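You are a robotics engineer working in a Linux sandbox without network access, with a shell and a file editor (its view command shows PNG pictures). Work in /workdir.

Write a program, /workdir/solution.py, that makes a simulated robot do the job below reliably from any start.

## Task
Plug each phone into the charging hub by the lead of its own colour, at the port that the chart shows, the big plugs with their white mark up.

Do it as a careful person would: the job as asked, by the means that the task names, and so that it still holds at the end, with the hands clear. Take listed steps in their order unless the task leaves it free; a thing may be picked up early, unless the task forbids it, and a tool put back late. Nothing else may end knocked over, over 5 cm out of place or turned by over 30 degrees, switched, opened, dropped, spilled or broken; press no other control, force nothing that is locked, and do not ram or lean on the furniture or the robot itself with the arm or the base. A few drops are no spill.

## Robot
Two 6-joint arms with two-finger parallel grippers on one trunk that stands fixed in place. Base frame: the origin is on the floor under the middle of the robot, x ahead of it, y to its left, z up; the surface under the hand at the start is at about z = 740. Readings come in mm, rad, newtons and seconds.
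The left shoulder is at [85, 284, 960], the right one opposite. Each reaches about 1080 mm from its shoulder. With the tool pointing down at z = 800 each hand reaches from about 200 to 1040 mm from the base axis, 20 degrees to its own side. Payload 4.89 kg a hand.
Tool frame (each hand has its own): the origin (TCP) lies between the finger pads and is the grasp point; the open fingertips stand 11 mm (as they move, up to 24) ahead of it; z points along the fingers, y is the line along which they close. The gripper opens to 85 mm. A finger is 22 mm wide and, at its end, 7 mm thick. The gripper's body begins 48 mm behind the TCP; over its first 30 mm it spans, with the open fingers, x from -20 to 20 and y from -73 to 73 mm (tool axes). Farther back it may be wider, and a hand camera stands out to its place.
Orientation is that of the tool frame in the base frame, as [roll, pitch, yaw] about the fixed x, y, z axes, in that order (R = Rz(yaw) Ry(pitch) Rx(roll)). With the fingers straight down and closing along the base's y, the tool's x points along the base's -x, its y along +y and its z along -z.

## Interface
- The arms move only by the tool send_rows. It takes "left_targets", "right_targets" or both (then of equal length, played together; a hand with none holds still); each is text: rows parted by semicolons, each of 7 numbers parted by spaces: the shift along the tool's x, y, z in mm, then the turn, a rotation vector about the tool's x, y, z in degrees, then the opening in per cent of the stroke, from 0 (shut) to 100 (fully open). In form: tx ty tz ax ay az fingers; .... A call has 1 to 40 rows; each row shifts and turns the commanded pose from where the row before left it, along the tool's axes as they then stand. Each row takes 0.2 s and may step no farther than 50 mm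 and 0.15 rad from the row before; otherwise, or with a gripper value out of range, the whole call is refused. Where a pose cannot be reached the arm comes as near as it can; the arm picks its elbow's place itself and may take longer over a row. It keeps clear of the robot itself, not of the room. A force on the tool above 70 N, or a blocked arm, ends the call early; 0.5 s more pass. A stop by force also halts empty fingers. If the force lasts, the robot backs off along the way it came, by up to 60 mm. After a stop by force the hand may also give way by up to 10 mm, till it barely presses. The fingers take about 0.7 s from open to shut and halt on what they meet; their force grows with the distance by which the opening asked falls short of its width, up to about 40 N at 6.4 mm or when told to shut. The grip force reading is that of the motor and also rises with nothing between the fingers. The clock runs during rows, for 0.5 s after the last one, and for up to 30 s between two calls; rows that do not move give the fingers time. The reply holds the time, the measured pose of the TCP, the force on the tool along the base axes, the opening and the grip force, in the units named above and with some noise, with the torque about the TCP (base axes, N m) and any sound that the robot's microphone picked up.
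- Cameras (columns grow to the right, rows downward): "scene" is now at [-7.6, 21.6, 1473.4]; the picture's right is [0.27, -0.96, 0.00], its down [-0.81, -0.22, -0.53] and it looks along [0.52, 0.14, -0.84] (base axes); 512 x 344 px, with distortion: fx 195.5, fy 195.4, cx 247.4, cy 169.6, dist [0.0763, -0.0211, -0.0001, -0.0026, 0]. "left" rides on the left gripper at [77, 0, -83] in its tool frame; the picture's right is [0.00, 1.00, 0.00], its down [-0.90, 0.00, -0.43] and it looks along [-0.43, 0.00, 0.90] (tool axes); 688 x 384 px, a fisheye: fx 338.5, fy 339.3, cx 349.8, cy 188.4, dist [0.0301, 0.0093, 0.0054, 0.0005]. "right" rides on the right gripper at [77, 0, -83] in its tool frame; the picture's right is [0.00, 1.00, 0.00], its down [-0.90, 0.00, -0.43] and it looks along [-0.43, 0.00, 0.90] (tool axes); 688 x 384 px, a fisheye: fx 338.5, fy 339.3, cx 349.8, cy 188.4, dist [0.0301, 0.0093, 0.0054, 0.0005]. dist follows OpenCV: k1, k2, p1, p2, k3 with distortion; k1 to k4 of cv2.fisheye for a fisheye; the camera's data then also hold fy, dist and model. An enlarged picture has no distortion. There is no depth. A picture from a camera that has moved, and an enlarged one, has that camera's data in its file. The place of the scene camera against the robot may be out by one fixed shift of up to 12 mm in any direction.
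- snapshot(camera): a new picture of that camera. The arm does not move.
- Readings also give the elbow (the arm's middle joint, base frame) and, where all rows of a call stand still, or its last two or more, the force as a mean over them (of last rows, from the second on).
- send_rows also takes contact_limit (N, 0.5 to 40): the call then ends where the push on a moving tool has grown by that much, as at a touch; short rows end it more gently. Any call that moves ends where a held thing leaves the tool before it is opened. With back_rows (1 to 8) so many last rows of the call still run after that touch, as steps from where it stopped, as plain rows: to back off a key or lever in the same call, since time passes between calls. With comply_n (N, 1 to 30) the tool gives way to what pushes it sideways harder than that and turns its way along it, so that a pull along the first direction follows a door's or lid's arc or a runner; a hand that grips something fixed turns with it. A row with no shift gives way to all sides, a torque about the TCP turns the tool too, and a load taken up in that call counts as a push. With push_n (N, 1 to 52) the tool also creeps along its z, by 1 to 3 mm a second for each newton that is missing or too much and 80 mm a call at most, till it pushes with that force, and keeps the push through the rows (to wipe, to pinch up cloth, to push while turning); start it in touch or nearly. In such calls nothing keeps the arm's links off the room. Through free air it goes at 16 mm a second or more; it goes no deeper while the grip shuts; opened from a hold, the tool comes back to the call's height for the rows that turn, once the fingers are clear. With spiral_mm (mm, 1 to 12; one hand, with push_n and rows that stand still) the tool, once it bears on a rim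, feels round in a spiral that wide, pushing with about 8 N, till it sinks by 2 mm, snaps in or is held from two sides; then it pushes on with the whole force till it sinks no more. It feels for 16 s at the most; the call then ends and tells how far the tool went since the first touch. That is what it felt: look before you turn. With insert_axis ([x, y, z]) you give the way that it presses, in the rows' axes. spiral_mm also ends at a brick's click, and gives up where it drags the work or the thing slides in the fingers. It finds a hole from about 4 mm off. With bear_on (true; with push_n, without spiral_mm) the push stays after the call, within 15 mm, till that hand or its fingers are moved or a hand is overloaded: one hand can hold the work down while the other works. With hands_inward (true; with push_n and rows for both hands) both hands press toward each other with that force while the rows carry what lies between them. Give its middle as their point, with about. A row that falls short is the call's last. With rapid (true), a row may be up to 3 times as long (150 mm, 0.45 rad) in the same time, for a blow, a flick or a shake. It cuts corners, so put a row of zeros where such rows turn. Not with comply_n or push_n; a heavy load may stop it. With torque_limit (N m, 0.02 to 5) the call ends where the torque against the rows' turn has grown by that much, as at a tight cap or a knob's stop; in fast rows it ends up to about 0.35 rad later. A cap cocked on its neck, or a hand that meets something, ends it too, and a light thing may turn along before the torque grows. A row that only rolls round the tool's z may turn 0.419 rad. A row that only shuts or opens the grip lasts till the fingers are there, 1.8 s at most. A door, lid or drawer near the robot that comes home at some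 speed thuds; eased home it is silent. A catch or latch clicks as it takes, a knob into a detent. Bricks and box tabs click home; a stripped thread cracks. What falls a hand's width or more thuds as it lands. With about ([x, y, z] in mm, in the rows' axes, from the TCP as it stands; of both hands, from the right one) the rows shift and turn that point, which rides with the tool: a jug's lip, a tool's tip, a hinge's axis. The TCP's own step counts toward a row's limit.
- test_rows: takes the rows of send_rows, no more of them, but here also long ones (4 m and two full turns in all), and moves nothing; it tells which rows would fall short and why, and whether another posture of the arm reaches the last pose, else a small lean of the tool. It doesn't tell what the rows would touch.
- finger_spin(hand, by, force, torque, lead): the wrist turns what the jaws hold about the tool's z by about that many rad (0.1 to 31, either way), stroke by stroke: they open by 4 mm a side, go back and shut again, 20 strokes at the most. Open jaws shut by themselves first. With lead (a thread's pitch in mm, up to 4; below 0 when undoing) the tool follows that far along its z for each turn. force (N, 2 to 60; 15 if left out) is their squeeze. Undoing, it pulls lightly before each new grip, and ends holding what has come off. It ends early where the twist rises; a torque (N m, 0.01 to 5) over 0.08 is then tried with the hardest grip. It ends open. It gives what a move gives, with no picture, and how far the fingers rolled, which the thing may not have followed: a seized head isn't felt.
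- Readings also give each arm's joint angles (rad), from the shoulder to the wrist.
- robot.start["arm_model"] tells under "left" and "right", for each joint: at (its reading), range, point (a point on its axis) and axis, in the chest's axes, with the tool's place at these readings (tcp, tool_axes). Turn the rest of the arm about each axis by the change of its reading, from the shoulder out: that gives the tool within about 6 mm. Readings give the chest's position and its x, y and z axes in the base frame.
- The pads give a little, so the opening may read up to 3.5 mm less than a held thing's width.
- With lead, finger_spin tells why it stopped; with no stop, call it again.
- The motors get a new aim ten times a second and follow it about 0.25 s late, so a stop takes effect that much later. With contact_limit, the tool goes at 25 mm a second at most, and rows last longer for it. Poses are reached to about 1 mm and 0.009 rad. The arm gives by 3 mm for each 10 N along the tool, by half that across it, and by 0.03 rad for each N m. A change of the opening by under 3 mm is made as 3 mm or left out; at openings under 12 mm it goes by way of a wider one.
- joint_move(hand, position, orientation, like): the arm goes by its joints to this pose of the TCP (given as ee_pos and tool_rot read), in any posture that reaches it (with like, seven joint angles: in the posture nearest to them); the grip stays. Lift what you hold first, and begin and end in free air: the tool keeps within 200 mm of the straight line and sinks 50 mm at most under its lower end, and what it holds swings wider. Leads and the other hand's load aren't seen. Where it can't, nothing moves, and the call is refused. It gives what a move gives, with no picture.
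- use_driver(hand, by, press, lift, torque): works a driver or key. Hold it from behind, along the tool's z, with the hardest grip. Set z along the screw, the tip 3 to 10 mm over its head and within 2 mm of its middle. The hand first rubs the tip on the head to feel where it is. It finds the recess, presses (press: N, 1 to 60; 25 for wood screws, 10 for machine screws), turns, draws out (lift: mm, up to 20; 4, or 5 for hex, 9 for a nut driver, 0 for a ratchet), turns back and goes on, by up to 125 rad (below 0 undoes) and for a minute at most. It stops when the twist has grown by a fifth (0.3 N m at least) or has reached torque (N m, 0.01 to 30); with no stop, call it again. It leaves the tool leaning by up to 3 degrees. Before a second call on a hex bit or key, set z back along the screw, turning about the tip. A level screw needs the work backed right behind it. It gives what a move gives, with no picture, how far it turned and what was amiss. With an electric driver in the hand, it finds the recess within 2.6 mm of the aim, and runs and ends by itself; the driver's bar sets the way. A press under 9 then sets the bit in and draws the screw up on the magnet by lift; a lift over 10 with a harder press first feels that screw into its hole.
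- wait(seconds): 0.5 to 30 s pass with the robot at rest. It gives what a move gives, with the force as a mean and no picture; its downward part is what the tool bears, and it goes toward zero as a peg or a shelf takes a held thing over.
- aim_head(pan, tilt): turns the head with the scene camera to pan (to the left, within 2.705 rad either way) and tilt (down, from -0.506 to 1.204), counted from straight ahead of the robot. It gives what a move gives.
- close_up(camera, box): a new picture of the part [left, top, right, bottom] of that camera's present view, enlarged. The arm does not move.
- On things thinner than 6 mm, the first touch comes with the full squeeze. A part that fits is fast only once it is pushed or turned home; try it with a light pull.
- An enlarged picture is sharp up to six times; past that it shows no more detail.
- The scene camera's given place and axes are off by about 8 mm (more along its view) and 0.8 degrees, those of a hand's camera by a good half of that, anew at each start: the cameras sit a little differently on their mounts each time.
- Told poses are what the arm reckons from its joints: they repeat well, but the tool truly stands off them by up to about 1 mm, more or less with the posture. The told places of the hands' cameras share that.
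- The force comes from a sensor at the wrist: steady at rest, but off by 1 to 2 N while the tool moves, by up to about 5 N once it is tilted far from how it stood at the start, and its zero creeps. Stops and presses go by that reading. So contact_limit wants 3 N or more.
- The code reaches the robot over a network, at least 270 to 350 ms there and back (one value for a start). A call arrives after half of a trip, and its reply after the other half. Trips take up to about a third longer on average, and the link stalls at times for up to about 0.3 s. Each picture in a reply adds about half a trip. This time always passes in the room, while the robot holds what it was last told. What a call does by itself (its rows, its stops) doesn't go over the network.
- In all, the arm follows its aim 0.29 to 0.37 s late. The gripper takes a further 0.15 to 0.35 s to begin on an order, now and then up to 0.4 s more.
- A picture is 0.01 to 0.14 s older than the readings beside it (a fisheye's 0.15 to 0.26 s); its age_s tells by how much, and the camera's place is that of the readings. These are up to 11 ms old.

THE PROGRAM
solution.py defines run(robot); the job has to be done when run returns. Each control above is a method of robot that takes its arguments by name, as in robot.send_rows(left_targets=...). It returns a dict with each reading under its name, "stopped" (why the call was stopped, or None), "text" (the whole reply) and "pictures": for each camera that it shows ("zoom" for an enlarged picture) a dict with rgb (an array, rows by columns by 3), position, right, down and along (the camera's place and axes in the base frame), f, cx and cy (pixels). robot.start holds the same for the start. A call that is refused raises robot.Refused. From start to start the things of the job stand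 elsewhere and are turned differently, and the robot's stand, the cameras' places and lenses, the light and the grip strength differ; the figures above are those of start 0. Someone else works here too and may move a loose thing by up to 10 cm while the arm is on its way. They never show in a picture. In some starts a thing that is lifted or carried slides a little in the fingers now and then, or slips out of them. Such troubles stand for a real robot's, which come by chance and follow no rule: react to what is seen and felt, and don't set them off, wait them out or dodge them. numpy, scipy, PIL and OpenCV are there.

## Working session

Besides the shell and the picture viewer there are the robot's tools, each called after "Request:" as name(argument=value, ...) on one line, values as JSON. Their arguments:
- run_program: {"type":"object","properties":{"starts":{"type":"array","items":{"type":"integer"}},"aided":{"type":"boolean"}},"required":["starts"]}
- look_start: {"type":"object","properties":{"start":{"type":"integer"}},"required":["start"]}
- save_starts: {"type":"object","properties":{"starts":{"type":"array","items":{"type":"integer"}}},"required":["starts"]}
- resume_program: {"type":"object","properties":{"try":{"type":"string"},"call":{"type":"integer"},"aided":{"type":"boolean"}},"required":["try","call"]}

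Start 0 reads:
time: 0.0
left_ee_pos: [539.0, 371.2, 1020.8]
left_tool_rot: [3.142, 0.0, -3.142]
left_ft_force: [0.0, 0.0, 0.0]
left_moment: [0.0, 0.0, 0.0]
left_width: 85.2
left_finger_force: 0.1
left_joint angles: [-0.182, -0.023, 0.0, 1.911, 1.887, 1.571, -0.18]
left_elbow: [50.9, 411.1, 1385.1]
right_ee_pos: [656.9, -211.2, 1034.6]
right_tool_rot: [-3.142, -0.002, -3.141]
right_ft_force: [0.0, 0.0, 0.0]
right_moment: [0.0, 0.0, 0.0]
right_width: 85.2
right_finger_force: 0.0
right_joint angles: [0.122, 0.325, 0.0, 1.468, 1.791, 1.571, 0.124]
right_elbow: [194.1, -396.0, 1363.1]
chest position: [-0.0, 0.1, 960.0]
chest axes: [[1.0, 0.0, 0.0], [0.0, 1.0, 0.0], [0.0, 0.0, 1.0]]
head pan, tilt: [0.269, 1.007]
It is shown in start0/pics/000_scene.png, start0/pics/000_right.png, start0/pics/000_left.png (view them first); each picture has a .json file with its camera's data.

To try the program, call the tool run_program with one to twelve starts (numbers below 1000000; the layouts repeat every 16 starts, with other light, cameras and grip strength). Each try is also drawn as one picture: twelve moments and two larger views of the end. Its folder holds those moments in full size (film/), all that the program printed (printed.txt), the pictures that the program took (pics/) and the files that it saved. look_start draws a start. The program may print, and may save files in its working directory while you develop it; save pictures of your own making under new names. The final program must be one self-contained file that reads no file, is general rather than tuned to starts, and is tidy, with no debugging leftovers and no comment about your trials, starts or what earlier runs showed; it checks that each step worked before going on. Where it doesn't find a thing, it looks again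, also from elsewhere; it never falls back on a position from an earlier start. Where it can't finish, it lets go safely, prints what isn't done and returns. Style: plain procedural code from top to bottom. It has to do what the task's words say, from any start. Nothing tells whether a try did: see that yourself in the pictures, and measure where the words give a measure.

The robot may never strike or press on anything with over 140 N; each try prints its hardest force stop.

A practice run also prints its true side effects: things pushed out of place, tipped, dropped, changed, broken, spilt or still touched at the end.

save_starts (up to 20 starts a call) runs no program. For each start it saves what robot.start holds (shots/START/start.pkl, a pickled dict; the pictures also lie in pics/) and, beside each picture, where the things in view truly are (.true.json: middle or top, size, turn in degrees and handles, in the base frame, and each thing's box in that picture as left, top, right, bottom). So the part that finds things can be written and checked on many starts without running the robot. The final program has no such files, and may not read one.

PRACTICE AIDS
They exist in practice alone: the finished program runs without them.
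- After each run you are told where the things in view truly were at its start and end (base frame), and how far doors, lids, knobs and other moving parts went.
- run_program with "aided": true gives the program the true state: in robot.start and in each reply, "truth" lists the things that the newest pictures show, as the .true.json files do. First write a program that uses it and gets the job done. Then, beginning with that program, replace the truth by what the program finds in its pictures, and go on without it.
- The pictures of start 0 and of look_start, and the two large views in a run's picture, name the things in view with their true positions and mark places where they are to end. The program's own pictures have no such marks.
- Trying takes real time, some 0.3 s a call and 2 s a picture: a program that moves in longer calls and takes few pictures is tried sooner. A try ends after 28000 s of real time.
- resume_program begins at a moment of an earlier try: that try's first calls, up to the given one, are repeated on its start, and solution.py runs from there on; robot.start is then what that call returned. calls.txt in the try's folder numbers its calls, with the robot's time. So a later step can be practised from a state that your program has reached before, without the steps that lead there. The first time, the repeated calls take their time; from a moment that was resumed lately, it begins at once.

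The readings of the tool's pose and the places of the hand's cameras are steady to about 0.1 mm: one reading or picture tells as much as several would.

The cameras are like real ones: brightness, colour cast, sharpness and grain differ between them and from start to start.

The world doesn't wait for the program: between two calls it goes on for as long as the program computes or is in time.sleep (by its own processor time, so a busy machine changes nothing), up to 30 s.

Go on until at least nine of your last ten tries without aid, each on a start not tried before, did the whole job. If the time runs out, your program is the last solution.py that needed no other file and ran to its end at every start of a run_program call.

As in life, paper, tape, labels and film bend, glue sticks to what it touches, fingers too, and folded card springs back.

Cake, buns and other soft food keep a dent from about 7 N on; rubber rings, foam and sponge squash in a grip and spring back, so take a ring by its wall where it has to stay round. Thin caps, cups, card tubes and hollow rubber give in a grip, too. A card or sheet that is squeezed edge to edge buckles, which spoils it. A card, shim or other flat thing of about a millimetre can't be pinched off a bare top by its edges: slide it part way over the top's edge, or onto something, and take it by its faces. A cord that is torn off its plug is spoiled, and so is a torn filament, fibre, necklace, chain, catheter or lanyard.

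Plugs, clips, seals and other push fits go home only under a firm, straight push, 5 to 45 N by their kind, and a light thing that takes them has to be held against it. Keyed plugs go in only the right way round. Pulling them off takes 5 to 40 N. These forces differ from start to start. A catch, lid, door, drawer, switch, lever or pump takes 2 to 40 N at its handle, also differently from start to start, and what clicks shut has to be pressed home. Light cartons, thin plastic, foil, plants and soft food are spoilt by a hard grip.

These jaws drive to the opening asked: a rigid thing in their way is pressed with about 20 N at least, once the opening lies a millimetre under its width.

```bash
cd /workdir; ls -laR . | head -50; cat start0/pics/*.json; nproc; free -g; python3 -c "import cv2, numpy, scipy; print(cv2.__version__, numpy.__version__, scipy.__version__)"
```

```text
.:
total 16
drwxr-xr-x  4 agent agent 4096 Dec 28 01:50 .
drwxr-xr-x 22 root  root  4096 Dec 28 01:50 ..
drwxr-xr-x  2 agent agent 4096 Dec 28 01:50 pics
drwxr-xr-x  3 agent agent 4096 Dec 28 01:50 start0

./pics:
total 8
drwxr-xr-x 2 agent agent 4096 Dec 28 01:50 .
drwxr-xr-x 4 agent agent 4096 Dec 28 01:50 ..

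./start0:
total 12
drwxr-xr-x 3 agent agent 4096 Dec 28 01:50 .
drwxr-xr-x 4 agent agent 4096 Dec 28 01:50 ..
drwxr-xr-x 2 agent agent 4096 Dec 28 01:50 pics

./start0/pics:
total 936
drwxr-xr-x 2 agent agent   4096 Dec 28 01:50 .
drwxr-xr-x 3 agent agent   4096 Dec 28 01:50 ..
-rw-r--r-- 1 agent agent    265 Jan  1  1970 000_left.json
-rw-r--r-- 1 agent agent 337782 Jan  1  1970 000_left.png
-rw-r--r-- 1 agent agent    269 Jan  1  1970 000_right.json
-rw-r--r-- 1 agent agent 351143 Jan  1  1970 000_right.png
-rw-r--r-- 1 agent agent    273 Jan  1  1970 000_scene.json
-rw-r--r-- 1 agent agent 244005 Jan  1  1970 000_scene.png
{"position": [462.4, 371.1, 1103.0], "right": [-0.0004, 1.0, 0.0007], "down": [0.9032, 0.0, 0.4294], "along": [0.4294, 0.0008, -0.9032], "f": 338.5, "cx": 349.8, "cy": 188.4, "fy": 339.3, "dist": [0.0301, 0.0093, 0.0054, 0.0005], "model": "fisheye", "age_s": 0.182}{"position": [580.6, -210.6, 1118.3], "right": [0.0004, 1.0, 0.0011], "down": [0.9034, -0.0009, 0.4287], "along": [0.4287, 0.0008, -0.9034], "f": 338.5, "cx": 349.8, "cy": 188.4, "fy": 339.3, "dist": [0.0301, 0.0093, 0.0054, 0.0005], "model": "fisheye", "age_s": 0.237}{"position": [-7.6, 21.6, 1473.4], "right": [0.2659, -0.964, 0.0], "down": [-0.8145, -0.2246, -0.5349], "along": [0.5156, 0.1422, -0.8449], "f": 195.5, "cx": 247.4, "cy": 169.6, "fy": 195.4, "dist": [0.0763, -0.0211, -0.0001, -0.0026, 0], "model": "radial", "age_s": 0.044}2
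               total        used        free      shared  buff/cache   available
Mem:               3           0           3           0           0           3
Swap:              0           0           0
4.12.0 2.3.5 1.16.1
```

View /workdir/start0/pics/000_scene.png

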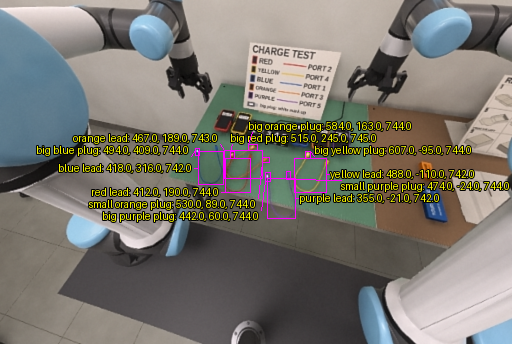

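View /workdir/start0/pics/000_right.png

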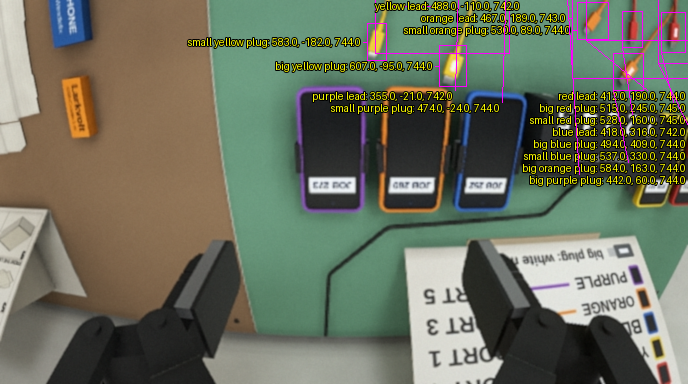

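View /workdir/start0/pics/000_left.png

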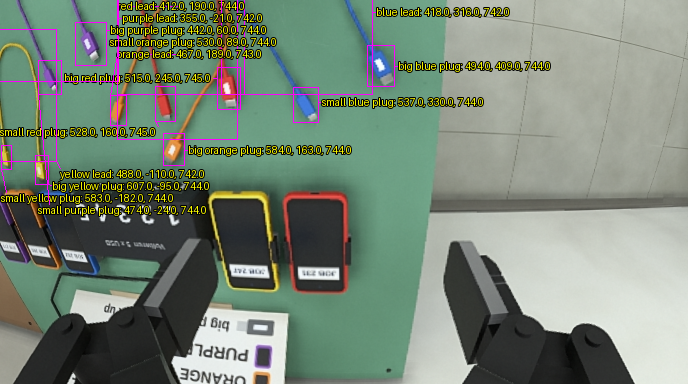

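Request:
save_starts(starts=[0,1,2,3,4,5,6,7,8,9,10,11,12,13,14,15])

```text
shots/0: start.pkl, pics/000_scene.true.json, pics/000_right.true.json, pics/000_left.true.json
shots/1: start.pkl, pics/000_scene.true.json, pics/000_right.true.json, pics/000_left.true.json
shots/2: start.pkl, pics/000_scene.true.json, pics/000_right.true.json, pics/000_left.true.json
shots/3: start.pkl, pics/000_scene.true.json, pics/000_right.true.json, pics/000_left.true.json
shots/4: start.pkl, pics/000_scene.true.json, pics/000_right.true.json, pics/000_left.true.json
shots/5: start.pkl, pics/000_scene.true.json, pics/000_right.true.json, pics/000_left.true.json
shots/6: start.pkl, pics/000_scene.true.json, pics/000_right.true.json, pics/000_left.true.json
shots/7: start.pkl, pics/000_scene.true.json, pics/000_right.true.json, pics/000_left.true.json
shots/8: start.pkl, pics/000_scene.true.json, pics/000_right.true.json, pics/000_left.true.json
shots/9: start.pkl, pics/000_scene.true.json, pics/000_right.true.json, pics/000_left.true.json
shots/10: start.pkl, pics/000_scene.true.json, pics/000_right.true.json, pics/000_left.true.json
shots/11: start.pkl, pics/000_scene.true.json, pics/000_right.true.json, pics/000_left.true.json
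shots/12: start.pkl, pics/000_scene.true.json, pics/000_right.true.json, pics/000_left.true.json
shots/13: start.pkl, pics/000_scene.true.json, pics/000_right.true.json, pics/000_left.true.json
shots/14: start.pkl, pics/000_scene.true.json, pics/000_right.true.json, pics/000_left.true.json
shots/15: start.pkl, pics/000_scene.true.json, pics/000_right.true.json, pics/000_left.true.json
```

```bash
cd /workdir; ls -R shots/0; python3 -c "
import pickle,json
s=pickle.load(open('shots/0/start.pkl','rb'))
for k,v in s.items():
    if k=='pictures':
        for c,p in v.items(): print(c,{a:(b if a!='rgb' else b.shape) for a,b in p.items()})
    else: print(k,':',v)
"; cat shots/0/pics/000_scene.true.json
```

```text
shots/0:
pics
start.pkl

shots/0/pics:
000_left.json
000_left.png
000_left.true.json
000_right.json
000_right.png
000_right.true.json
000_scene.json
000_scene.png
000_scene.true.json
stopped : None
text : time: 0.0
left_ee_pos: [539.0, 371.2, 1020.8]
left_tool_rot: [3.142, 0.0, -3.142]
left_ft_force: [0.0, 0.0, 0.0]
left_moment: [0.0, 0.0, 0.0]
left_width: 85.2
left_finger_force: 0.1
left_joint angles: [-0.182, -0.023, 0.0, 1.911, 1.887, 1.571, -0.18]
left_elbow: [50.9, 411.1, 1385.1]
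right_ee_pos: [656.9, -211.2, 1034.6]
right_tool_rot: [-3.142, -0.002, -3.141]
right_ft_force: [0.0, 0.0, 0.0]
right_moment: [0.0, 0.0, 0.0]
right_width: 85.2
right_finger_force: 0.0
right_joint angles: [0.122, 0.325, 0.0, 1.468, 1.791, 1.571, 0.124]
right_elbow: [194.1, -396.0, 1363.1]
chest position: [-0.0, 0.1, 960.0]
chest axes: [[1.0, 0.0, 0.0], [0.0, 1.0, 0.0], [0.0, 0.0, 1.0]]
head pan, tilt: [0.269, 1.007]
time : 0.0
left_ee_pos : [539.0, 371.2, 1020.8]
left_tool_rot : [3.142, 0.0, -3.142]
left_ft_force : [0.0, 0.0, 0.0]
left_moment : [0.0, 0.0, 0.0]
left_width : 85.2
left_finger_force : 0.1
left_joint angles : [-0.182, -0.023, 0.0, 1.911, 1.887, 1.571, -0.18]
left_elbow : [50.9, 411.1, 1385.1]
right_ee_pos : [656.9, -211.2, 1034.6]
right_tool_rot : [-3.142, -0.002, -3.141]
right_ft_force : [0.0, 0.0, 0.0]
right_moment : [0.0, 0.0, 0.0]
right_width : 85.2
right_finger_force : 0.0
right_joint angles : [0.122, 0.325, 0.0, 1.468, 1.791, 1.571, 0.124]
right_elbow : [194.1, -396.0, 1363.1]
chest position : [-0.0, 0.1, 960.0]
chest axes : [[1.0, 0.0, 0.0], [0.0, 1.0, 0.0], [0.0, 0.0, 1.0]]
head pan, tilt : [0.269, 1.007]
scene {'position': array([  -7.6,   21.6, 1473.4]), 'right': array([ 0.2659, -0.964 ,  0.    ]), 'down': array([-0.8145, -0.2246, -0.5349]), 'along': array([ 0.5156,  0.1422, -0.8449]), 'f': 195.5, 'cx': 247.4, 'cy': 169.6, 'fy': 195.4, 'dist': array([ 0.0763, -0.0211, -0.0001, -0.0026,  0.    ]), 'model': 'radial', 'age_s': 0.044, 'rgb': (344, 512, 3)}
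right {'position': array([ 580.6, -210.6, 1118.3]), 'right': array([4.0e-04, 1.0e+00, 1.1e-03]), 'down': array([ 9.034e-01, -9.000e-04,  4.287e-01]), 'along': array([ 4.287e-01,  8.000e-04, -9.034e-01]), 'f': 338.5, 'cx': 349.8, 'cy': 188.4, 'fy': 339.3, 'dist': array([0.0301, 0.0093, 0.0054, 0.0005]), 'model': 'fisheye', 'age_s': 0.237, 'rgb': (384, 688, 3)}
left {'position': array([ 462.4,  371.1, 1103. ]), 'right': array([-4.e-04,  1.e+00,  7.e-04]), 'down': array([0.9032, 0.    , 0.4294]), 'along': array([ 4.294e-01,  8.000e-04, -9.032e-01]), 'f': 338.5, 'cx': 349.8, 'cy': 188.4, 'fy': 339.3, 'dist': array([0.0301, 0.0093, 0.0054, 0.0005]), 'model': 'fisheye', 'age_s': 0.182, 'rgb': (384, 688, 3)}
arm_model : {'left': {'at': [-0.18099, -0.02339, 0.0, 1.91061, 1.8867, 1.57045, -0.18029], 'range': [[-2.96706, 2.96706], [-1.65806, 1.95477], [0.0, 0.0], [0.03491, 2.86234], [-1.15192, 4.76475], [-2.96706, 2.96706], [-3.05433, 3.05433]], 'point': [[60.0, 420.0, 0.0], [84.8, 284.3, 0.0], [84.8, 284.3, 0.0], [51.5, 411.3, 424.9], [417.9, 478.4, 302.9], [440.8, 353.5, 302.9], [539.1, 371.4, 202.9]], 'axis': [[0.0, 0.0, -1.0], [-0.18, 0.9837, 0.0], [0.0, 0.0, 0.0], [-0.18, 0.9837, 0.0], [0.18, -0.9837, 0.0], [0.9837, 0.18, -0.0005], [0.0004, 0.0004, 1.0]], 'slides': [False, False, False, False, False, False, False], 'tcp': [539.1, 371.4, 60.8], 'tool_axes': [[-1.0, -0.0007, 0.0004], [-0.0007, 1.0, -0.0004], [-0.0004, -0.0004, -1.0]]}, 'right': {'at': [0.12305, 0.32498, 0.0, 1.46712, 1.79106, 1.57062, 0.12322], 'range': [[-2.96706, 2.96706], [-1.65806, 1.95477], [0.0, 0.0], [0.03491, 2.86234], [-1.15192, 4.76475], [-2.96706, 2.96706], [-3.05433, 3.05433]], 'point': [[60.0, -420.0, 0.0], [43.1, -283.0, 0.0], [43.1, -283.0, 0.0], [193.8, -396.4, 402.8], [573.4, -349.5, 316.7], [557.8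, -223.4, 316.7], [656.9, -211.2, 216.6]], 'axis': [[0.0, 0.0, 1.0], [-0.1227, 0.9924, 0.0], [0.0, 0.0, 0.0], [-0.1227, 0.9924, 0.0], [0.1227, -0.9924, 0.0], [-0.9924, -0.1227, 0.0011], [-0.0011, 0.0, -1.0]], 'slides': [False, False, False, False, False, False, False], 'tcp': [656.8, -211.2, 74.6], 'tool_axes': [[-1.0, 0.0002, 0.0011], [0.0002, 1.0, 0.0], [-0.0011, 0.0, -1.0]]}}
{"time_s": 0.0, "things": [{"name": "red lead", "centre": [412.0, 190.0, 744.0], "corners": [[345.0, 212.0, 742.0], [351.0, 152.0, 742.0], [511.0, 158.0, 745.0], [495.0, 242.0, 746.0]], "top_z": 746.0, "box": [225, 158, 250, 192]}, {"name": "big red plug", "centre": [515.0, 245.0, 745.0], "size": [17.0, 9.0, 44.0], "yaw": -83.0, "tilt": 88, "foot_top_z": [740.0, 750.0], "box": [230, 151, 234, 158]}, {"name": "small red plug", "centre": [528.0, 160.0, 745.0], "size": [13.0, 8.0, 40.0], "yaw": -84.0, "tilt": 88, "foot_top_z": [740.0, 749.0]}, {"name": "yellow lead", "centre": [488.0, -110.0, 742.0], "corners": [[418.0, -121.0, 742.0], [566.0, -178.0, 744.0], [587.0, -90.0, 744.0], [436.0, -64.0, 742.0]], "top_z": 745.0, "box": [294, 158, 326, 192]}, {"name": "big yellow plug", "centre": [607.0, -95.0, 744.0], "size": [17.0, 9.0, 44.0], "yaw": -105.0, "tilt": 90, "foot_top_z": [740.0, 749.0], "box": [305, 151, 310, 158]}, {"name": "small yellow plug", "centre": [583.0, -182.0, 744.0], "size": [13.0, 8.0, 40.0], "yaw": -105.0, "tilt": 90, "foot_top_z": [740.0, 748.0]}, {"name": "blue lead", "centre": [418.0, 316.0, 742.0], "corners": [[350.0, 318.0, 742.0], [376.0, 262.0, 742.0], [521.0, 321.0, 744.0], [476.0, 399.0, 744.0]], "top_z": 745.0, "box": [198, 151, 223, 184]}, {"name": "big blue plug", "centre": [494.0, 409.0, 744.0], "size": [17.0, 9.0, 44.0], "yaw": -61.0, "tilt": 90, "foot_top_z": [740.0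, 749.0], "box": [195, 148, 199, 155]}, {"name": "small blue plug", "centre": [537.0, 330.0, 744.0], "size": [13.0, 8.0, 40.0], "yaw": -61.0, "tilt": 90, "foot_top_z": [740.0, 748.0]}, {"name": "orange lead", "centre": [467.0, 189.0, 743.0], "corners": [[398.0, 198.0, 745.0], [515.0, 99.0, 744.0], [568.0, 175.0, 744.0], [434.0, 250.0, 745.0]], "top_z": 746.0, "box": [224, 150, 262, 178]}, {"name": "big orange plug", "centre": [584.0, 163.0, 744.0], "size": [17.0, 9.0, 44.0], "yaw": -126.0, "tilt": 90, "foot_top_z": [740.0, 749.0], "box": [248, 144, 257, 150]}, {"name": "small orange plug", "centre": [530.0, 89.0, 744.0], "size": [13.0, 8.0, 40.0], "yaw": -123.0, "tilt": 90, "foot_top_z": [740.0, 748.0], "box": [262, 157, 269, 162]}, {"name": "purple lead", "centre": [355.0, -21.0, 742.0], "corners": [[286.0, -15.0, 738.0], [305.0, -71.0, 740.0], [458.0, -30.0, 744.0], [424.0, 53.0, 744.0]], "top_z": 745.0, "box": [267, 178, 295, 218]}, {"name": "big purple plug", "centre": [442.0, 60.0, 744.0], "size": [17.0, 9.0, 44.0], "yaw": -69.0, "tilt": 90, "foot_top_z": [740.0, 749.0], "box": [265, 172, 270, 181]}, {"name": "small purple plug", "centre": [474.0, -24.0, 744.0], "size": [13.0, 8.0, 40.0], "yaw": -69.0, "tilt": 90, "foot_top_z": [740.0, 748.0], "box": [286, 171, 290, 179]}]}
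```

```bash
cd /workdir; mkdir -p v; cat > mont.py <<'E'
import pickle,cv2,numpy as np,sys
for g in range(4):
    rows=[]
    for i in range(4*g,4*g+4):
        s=pickle.load(open(f'shots/{i}/start.pkl','rb'))
        p=s['pictures']
        sc=cv2.resize(p['scene']['rgb'],(572,384),interpolation=cv2.INTER_CUBIC)
        rows.append(np.hstack([sc,p['left']['rgb'][::-1,::-1],p['right']['rgb'][::-1,::-1]]))
        print(i,s['left_ee_pos'],s['right_ee_pos'],s['left_tool_rot'],s['right_tool_rot'],s['head pan, tilt'],s['chest position'],p['scene']['position'],p['scene']['f'],p['left']['f'],p['left']['rgb'].shape)
    cv2.imwrite(f'v/m{g}.png',np.vstack(rows)[:,:,::-1])
E
python3 mont.py
```

```text
0 [539.0, 371.2, 1020.8] [656.9, -211.2, 1034.6] [3.142, 0.0, -3.142] [-3.142, -0.002, -3.141] [0.269, 1.007] [-0.0, 0.1, 960.0] [  -7.6   21.6 1473.4] 195.5 338.5 (384, 688, 3)
1 [548.0, 117.4, 1017.2] [545.9, -409.9, 1023.7] [-3.141, 0.0, -3.142] [3.141, 0.003, -3.14] [-0.154, 1.009] [-0.1, -0.0, 960.1] [  -5.8  -12.4 1473.2] 200.7 338.5 (384, 688, 3)
2 [646.5, 259.1, 1100.3] [606.5, -321.1, 1030.7] [-3.142, 0.002, -3.14] [3.142, 0.0, -3.141] [0.003, 0.967] [-0.0, 0.0, 959.9] [-1.6000e+00  2.0000e-01  1.4766e+03] 254.3 338.5 (384, 688, 3)
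3 [528.6, 186.4, 1058.9] [503.4, -246.9, 1104.8] [3.141, 0.0, -3.141] [3.142, 0.0, -3.141] [-0.134, 1.077] [0.1, -0.1, 960.0] [ -11.4  -10.  1467.8] 197.7 338.5 (384, 688, 3)
4 [532.6, 174.8, 1100.0] [519.6, -336.3, 1048.5] [-3.141, 0.0, -3.142] [3.142, 0.0, -3.142] [-0.052, 1.044] [0.1, -0.0, 960.0] [  -8.    -4.1 1470.3] 234.5 338.5 (384, 688, 3)
5 [605.1, 227.9, 1039.4] [570.3, -273.9, 1012.3] [-3.142, 0.0, -3.141] [-3.14, 0.001, -3.142] [-0.18, 1.082] [0.1, 0.1, 960.1] [ -12.2  -13.5 1467.5] 211.8 338.5 (384, 688, 3)
6 [546.3, 127.0, 1011.4] [570.5, -344.3, 1006.7] [3.142, 0.0, -3.14] [3.141, 0.0, 3.141] [-0.339, 1.059] [0.1, -0.0, 959.9] [ -13.6  -25.6 1469.2] 193.9 338.5 (384, 688, 3)
7 [534.4, 300.2, 1015.7] [634.9, -197.2, 1055.9] [3.141, 0.0, 3.141] [-3.141, 0.0, 3.141] [0.049, 1.03] [0.1, -0.0, 960.0] [  -6.8    3.9 1471.4] 195.4 338.5 (384, 688, 3)
8 [619.5, 333.6, 1007.1] [582.6, -236.1, 1067.2] [3.142, 0.0, 3.141] [-3.142, 0.0, 3.142] [0.031, 1.028] [-0.0, -0.0, 960.1] [  -6.6    2.5 1471.6] 226.0 338.5 (384, 688, 3)
9 [560.3, 240.8, 1014.5] [529.0, -185.6, 1057.7] [3.142, 0.0, -3.141] [3.141, 0.0, -3.141] [0.101, 1.054] [0.1, 0.1, 959.7] [  -9.1    7.8 1469.6] 258.7 338.5 (384, 688, 3)
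10 [689.5, 374.5, 1074.9] [537.5, -157.1, 1025.4] [-3.141, 0.002, 3.141] [-3.14, 0.0, -3.14] [0.007, 1.054] [0.0, -0.1, 960.0] [-8.7000e+00  5.0000e-01  1.4696e+03] 213.9 338.5 (384, 688, 3)
11 [611.3, 391.1, 1048.0] [554.2, -82.8, 1089.2] [3.141, 0.0, -3.142] [-3.141, 0.0, -3.14] [0.223, 1.063] [-0.0, -0.1, 959.9] [ -11.3   17.  1468.8] 210.8 338.5 (384, 688, 3)
12 [679.0, 420.8, 1071.8] [560.3, -202.6, 1083.6] [3.141, 0.0, 3.141] [-3.138, 0.002, 3.14] [0.0, 1.0] [0.2, 0.0, 960.0] [-4.3000e+00  1.0000e-01  1.4738e+03] 235.8 338.5 (384, 688, 3)
13 [676.0, 255.3, 1066.8] [638.9, -195.1, 1028.5] [3.142, 0.0, -3.141] [-3.142, 0.0, -3.142] [-0.065, 1.051] [0.0, -0.0, 960.1] [  -8.7   -5.  1469.8] 191.7 338.5 (384, 688, 3)
14 [588.4, 310.3, 1075.5] [693.2, -333.1, 1053.6] [-3.14, 0.002, -3.14] [3.141, 0.0, -3.14] [-0.049, 1.035] [-0.1, -0.0, 959.9] [  -7.2   -3.9 1471.1] 217.6 338.5 (384, 688, 3)
15 [668.0, 262.3, 998.2] [531.5, -177.4, 1069.0] [3.14, 0.0, 3.136] [-3.141, 0.0, 3.142] [-0.002, 1.044] [-0.1, -0.1, 960.1] [-7.8000e+00 -1.0000e-01  1.4704e+03] 250.8 338.5 (384, 688, 3)
```

View /workdir/v/m0.png

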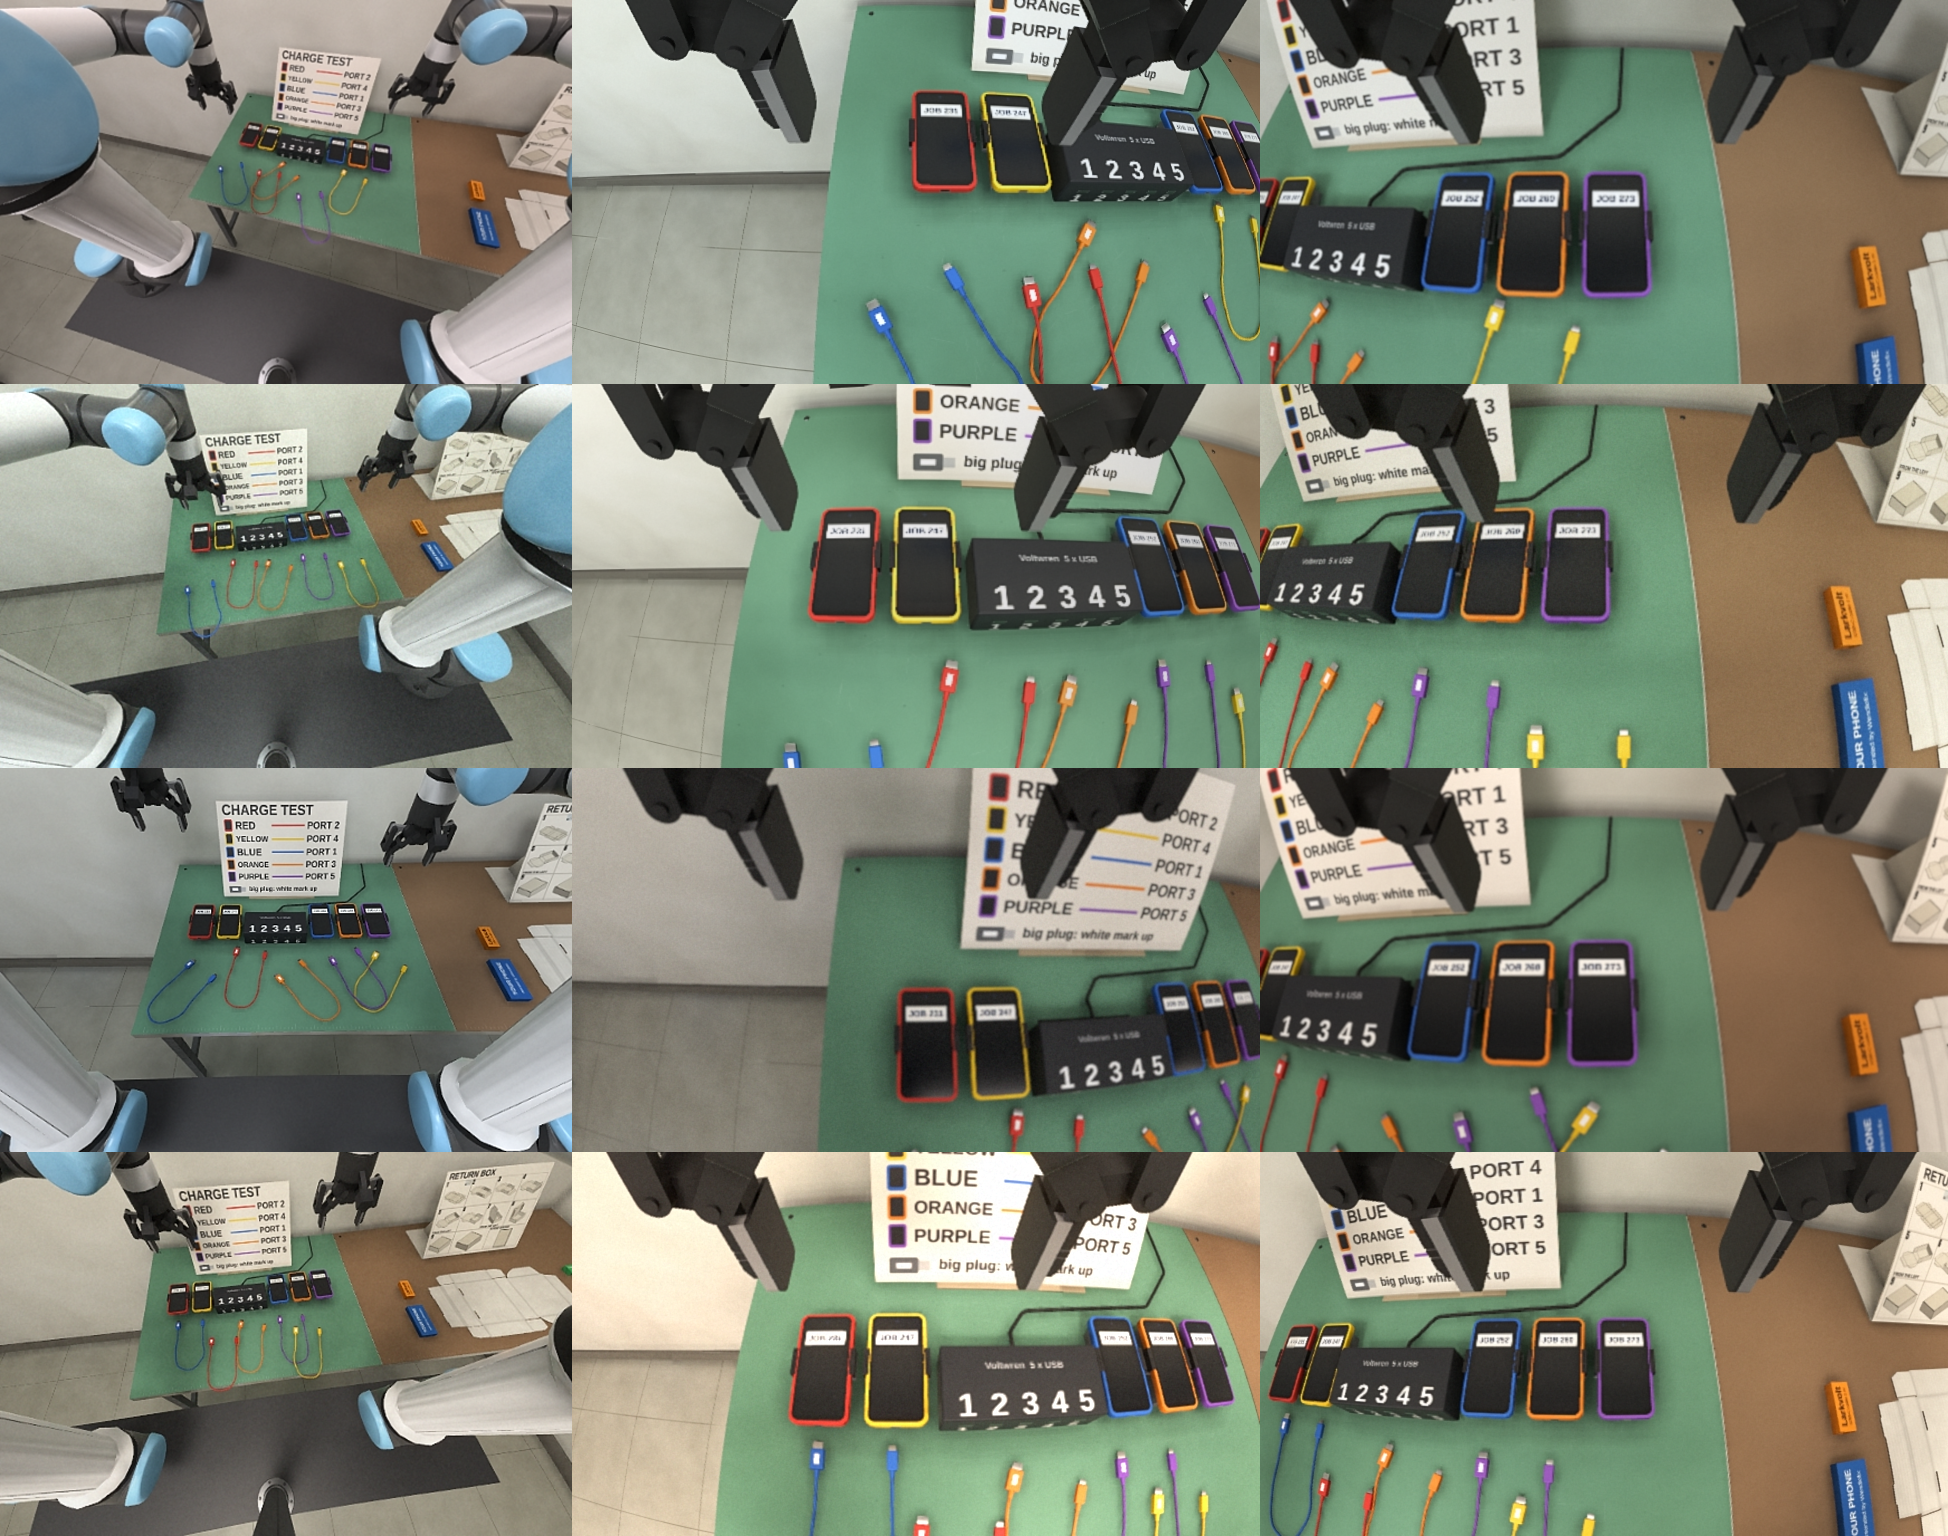

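```bash
cd /workdir; cat > mont2.py <<'E'
import pickle,cv2,numpy as np,sys,json
ims=[]
for i in range(16):
    s=pickle.load(open(f'shots/{i}/start.pkl','rb'))
    p=s['pictures']['scene']
    f=p['f']
    im=p['rgb']
    hw=int(f*0.75);hh=int(f*0.55)
    cx,cy=270,135
    x0=max(0,cx-hw);y0=max(0,cy-hh)
    c=im[y0:y0+2*hh,x0:x0+2*hw]
    ims.append(cv2.resize(c,(600,440),interpolation=cv2.INTER_CUBIC))
ims=ims[4:]
cv2.imwrite('v/a.png',np.vstack([np.hstack(ims[3*r:3*r+3]) for r in range(4)])[:,:,::-1])
for i in range(16):
    names={}
    for c in ['scene','left','right']:
        for t in json.load(open(f'shots/{i}/pics/000_{c}.true.json'))['things']:
            names[t['name']]=t
    print(i,' | '.join(f"{n.split()[0][0]}{n.split()[1][:3]} {t['centre'][0]:.0f},{t['centre'][1]:.0f},{t['centre'][2]:.0f} {t['yaw']+90:.0f} {t['tilt']}" for n,t in names.items() if 'plug' in n), [n for n in names if 'plug' not in n and 'lead' not in n])
E
python3 mont2.py
```

```text
0 bred 515,245,745 7 88 | sred 528,160,745 6 88 | byel 607,-95,744 -15 90 | syel 583,-182,744 -15 90 | bblu 494,409,744 29 90 | sblu 537,330,744 29 90 | bora 584,163,744 -36 90 | sora 530,89,744 -33 90 | bpur 442,60,744 21 90 | spur 474,-24,744 21 90 []
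1 bred 523,75,744 -12 90 | sred 505,-13,744 -12 90 | byel 453,-340,744 0 90 | syel 452,-430,744 0 90 | bblu 428,240,744 8 90 | sblu 440,151,744 8 90 | bora 501,-59,744 -22 90 | sora 467,-143,744 -22 90 | bpur 508,-201,744 -4 90 | spur 501,-291,744 -4 90 ['cable packet']
2 bred 545,124,744 -9 90 | sred 530,36,744 -9 90 | byel 525,-311,745 -34 87 | syel 474,-385,744 -34 90 | bblu 499,264,744 -35 90 | sblu 447,190,744 -35 90 | bora 444,-11,744 37 90 | sora 498,-83,744 37 90 | bpur 506,-177,744 20 90 | spur 541,-261,744 21 90 []
3 bred 407,172,744 -5 90 | sred 399,82,744 -5 90 | byel 411,-144,744 -10 90 | syel 394,-232,744 -11 90 | bblu 494,295,744 0 90 | sblu 493,205,744 0 90 | bora 467,61,744 -17 90 | sora 440,-25,744 -17 90 | bpur 467,-91,744 -3 90 | spur 462,-181,744 -3 90 []
4 bred 452,141,744 -32 90 | sred 404,64,744 -32 90 | byel 498,-295,744 -31 90 | syel 451,-372,744 -31 90 | bblu 433,288,744 -30 90 | sblu 387,211,744 -30 90 | bora 427,-1,744 -4 90 | sora 336,-142,745 -30 90 | bpur 371,-40,744 20 90 | spur 403,-135,744 20 90 ['cable packet']
5 bred 421,193,744 5 90 | sred 429,103,744 5 90 | byel 416,-270,744 -8 90 | syel 403,-360,744 -8 90 | bblu 424,322,744 4 90 | sblu 430,232,744 4 90 | bora 454,66,744 -7 90 | sora 437,-23,744 -5 90 | bpur 377,-2,745 -7 90 | spur 372,-94,744 -6 90 ['cable packet']
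6 bred 455,77,744 2 90 | sred 458,-13,744 2 90 | byel 482,-384,744 8 90 | syel 494,-473,744 8 90 | bblu 523,241,744 -16 90 | sblu 498,155,744 -16 90 | bora 472,-46,744 -3 90 | sora 433,-120,744 -4 90 | bpur 499,-207,744 -29 90 | spur 449,-282,744 -33 90 []
7 bred 472,216,744 -33 90 | sred 423,140,744 -33 90 | byel 393,-70,744 2 90 | syel 395,-164,745 2 88 | bblu 497,324,744 24 90 | sblu 534,242,744 24 90 | bora 502,108,744 -20 90 | sora 472,23,744 -20 90 | bpur 529,-111,744 12 90 | spur 547,-199,744 12 90 []
8 bred 411,106,744 3 90 | sred 412,15,745 6 87 | byel 466,-240,744 4 90 | syel 472,-330,744 4 90 | bblu 493,326,744 -13 90 | sblu 472,238,744 -13 90 | bora 480,27,744 0 90 | sora 483,-63,744 0 90 | bpur 498,-22,744 -5 90 | spur 448,-104,744 -10 90 []
9 bred 409,185,744 -9 90 | sred 394,96,744 -9 90 | byel 416,-141,744 -13 90 | syel 413,-236,744 -11 90 | bblu 479,376,744 13 90 | sblu 498,288,744 13 90 | bora 486,146,744 -7 90 | sora 475,57,744 -7 90 | bpur 387,-71,744 -20 90 | spur 359,-164,744 -22 90 []
10 bred 420,100,745 -29 87 | sred 365,12,745 -31 87 | byel 380,-213,744 -20 90 | syel 349,-298,744 -20 90 | bblu 411,285,744 38 90 | sblu 466,214,744 38 90 | bora 465,47,744 -2 90 | sora 462,-43,744 -2 90 | bpur 391,-63,744 3 90 | spur 395,-153,744 3 90 []
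11 bred 398,150,744 -14 90 | sred 376,63,744 -14 90 | byel 480,-169,744 7 90 | syel 491,-258,744 7 90 | bblu 392,395,744 20 90 | sblu 423,311,744 20 90 | bora 482,4,744 -6 90 | sora 472,-85,744 -6 90 | bpur 411,-57,744 -20 90 | spur 380,-141,744 -20 90 []
12 bred 548,224,744 -25 90 | sred 510,143,744 -25 90 | byel 465,-97,744 -18 90 | syel 436,-182,744 -18 90 | bblu 440,288,744 12 90 | sblu 458,200,744 12 90 | bora 513,83,744 -5 90 | sora 506,-7,744 -5 90 | bpur 520,37,744 -19 90 | spur 490,-48,744 -20 90 []
13 bred 397,167,744 -3 90 | sred 392,77,744 -3 90 | byel 480,-233,744 -13 90 | syel 458,-320,744 -14 90 | bblu 437,222,744 -4 90 | sblu 430,132,744 -4 90 | bora 468,48,744 9 90 | sora 481,-41,744 9 90 | bpur 493,-98,744 4 90 | spur 498,-188,744 3 90 []
14 bred 434,187,744 -35 90 | sred 382,113,744 -35 90 | byel 488,-282,744 -9 90 | syel 474,-370,744 -9 90 | bblu 438,330,744 -6 90 | sblu 419,257,744 -2 88 | bora 484,61,744 -26 90 | sora 445,-20,744 -26 90 | bpur 429,-102,744 -1 90 | spur 427,-192,744 -1 90 ['cable packet']
15 bred 378,88,744 17 90 | sred 404,2,744 17 90 | byel 481,-230,744 19 90 | syel 509,-315,744 19 90 | bblu 432,332,744 33 90 | sblu 481,256,744 33 90 | bora 449,165,744 -3 90 | sora 444,75,744 -3 90 | bpur 503,-71,744 -10 90 | spur 487,-160,744 -10 90 []
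```

View /workdir/v/a.png

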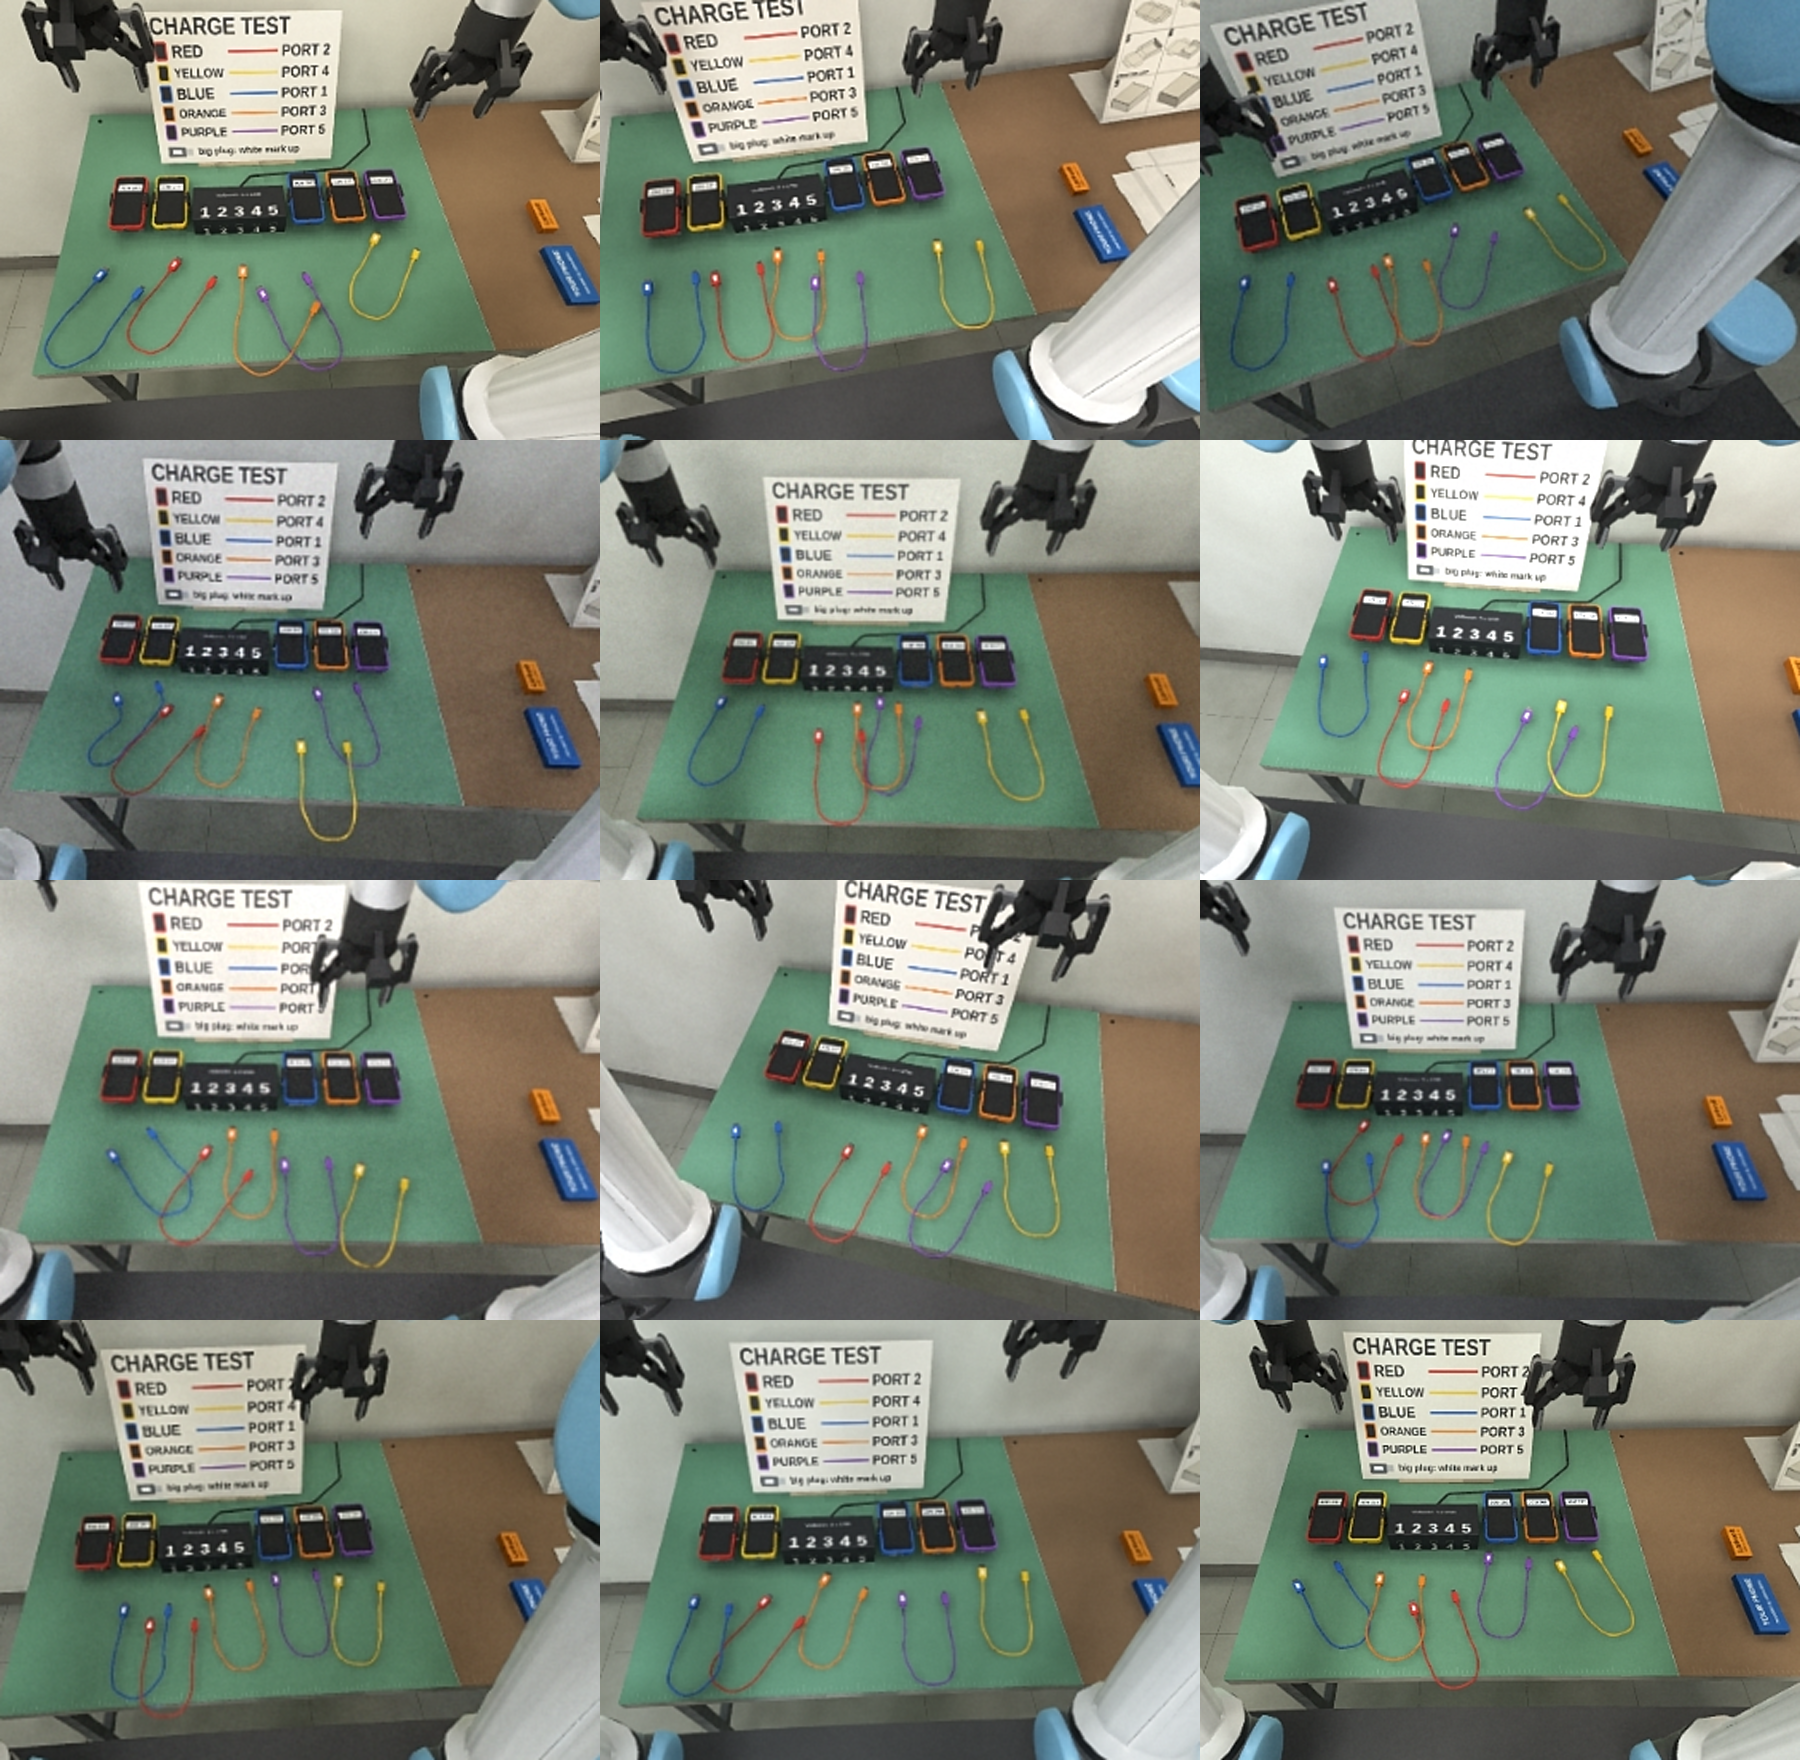

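```bash
cd /workdir; cat > base.py <<'E'
import numpy as np, cv2, pickle, time
from scipy.spatial.transform import Rotation as Rot

def pose_of(r, hand):
    return np.array(r[hand+'_ee_pos'], float), Rot.from_euler('xyz', r[hand+'_tool_rot']).as_matrix()

def tool_R(yaw=0., pitch=0., roll=0.):
    # yaw about z; pitch>0 leans the fingers forward (camera looks more level)
    return Rot.from_euler('ZYX',[yaw,-pitch,roll],degrees=True).as_matrix() @ np.diag([-1.,1,-1])

def rows_to(p0,R0,p1,R1,grip,step=45.,turn=0.13):
    rv=Rot.from_matrix(R0.T@R1).as_rotvec()
    n=int(max(1,np.ceil(np.linalg.norm(p1-p0)/step),np.ceil(np.linalg.norm(rv)/turn)))
    rows=[];R=R0
    for i in range(n):
        t=R.T@(p1-p0)/n
        rows.append('%.3f %.3f %.3f %.4f %.4f %.4f %.1f'%(*t,*np.degrees(rv/n),grip))
        R=R@Rot.from_rotvec(rv/n).as_matrix()
    return rows
E
cat base.py > solution.py; cat >> solution.py <<'E'
def run(robot):
    r=robot.start
    log=[]
    def go(hand,p,R,grip=100):
        nonlocal r
        p0,R0=pose_of(r,hand)
        rows=rows_to(p0,R0,np.array(p,float),R,grip)+['0 0 0 0 0 0 %.1f'%grip]*2
        t=time.time()
        r=robot.send_rows(**{hand+'_targets':';'.join(rows)})
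        print('go',p,'->',r[hand+'_ee_pos'],r[hand+'_tool_rot'],r['stopped'],list(r['pictures']),round(time.time()-t,2),r['time'])
        log.append(r)
    def zoom(cam,box):
        t=time.time()
        z=robot.close_up(camera=cam,box=box)
        print('zoom',box,{c:{k:(v if k!='rgb' else v.shape) for k,v in p.items()} for c,p in z['pictures'].items()},round(time.time()-t,2))
        log.append(z)
        return z
    go('left',[560,130,900],tool_R(0,0))
    print(r['text'])
    z=zoom('left',[172,96,516,288]);print(z['text'])
    go('left',[560,100,830],tool_R(0,20))
    zoom('left',[172,96,516,288])
    zoom('left',[284,130,404,200])
    go('left',[560,260,830],tool_R(0,20))
    zoom('left',[172,96,516,288])
    go('left',[540,245,800],tool_R(0,0))
    zoom('left',[250,96,450,288])
    go('left',[540,245,900],tool_R(0,0))
    zoom('scene',[230,30,350,120])
    z=robot.snapshot(camera='left');print(z['text'],list(z))
    pickle.dump([dict(x) for x in log],open('log.pkl','wb'))
E
```

```text
(no output)
```

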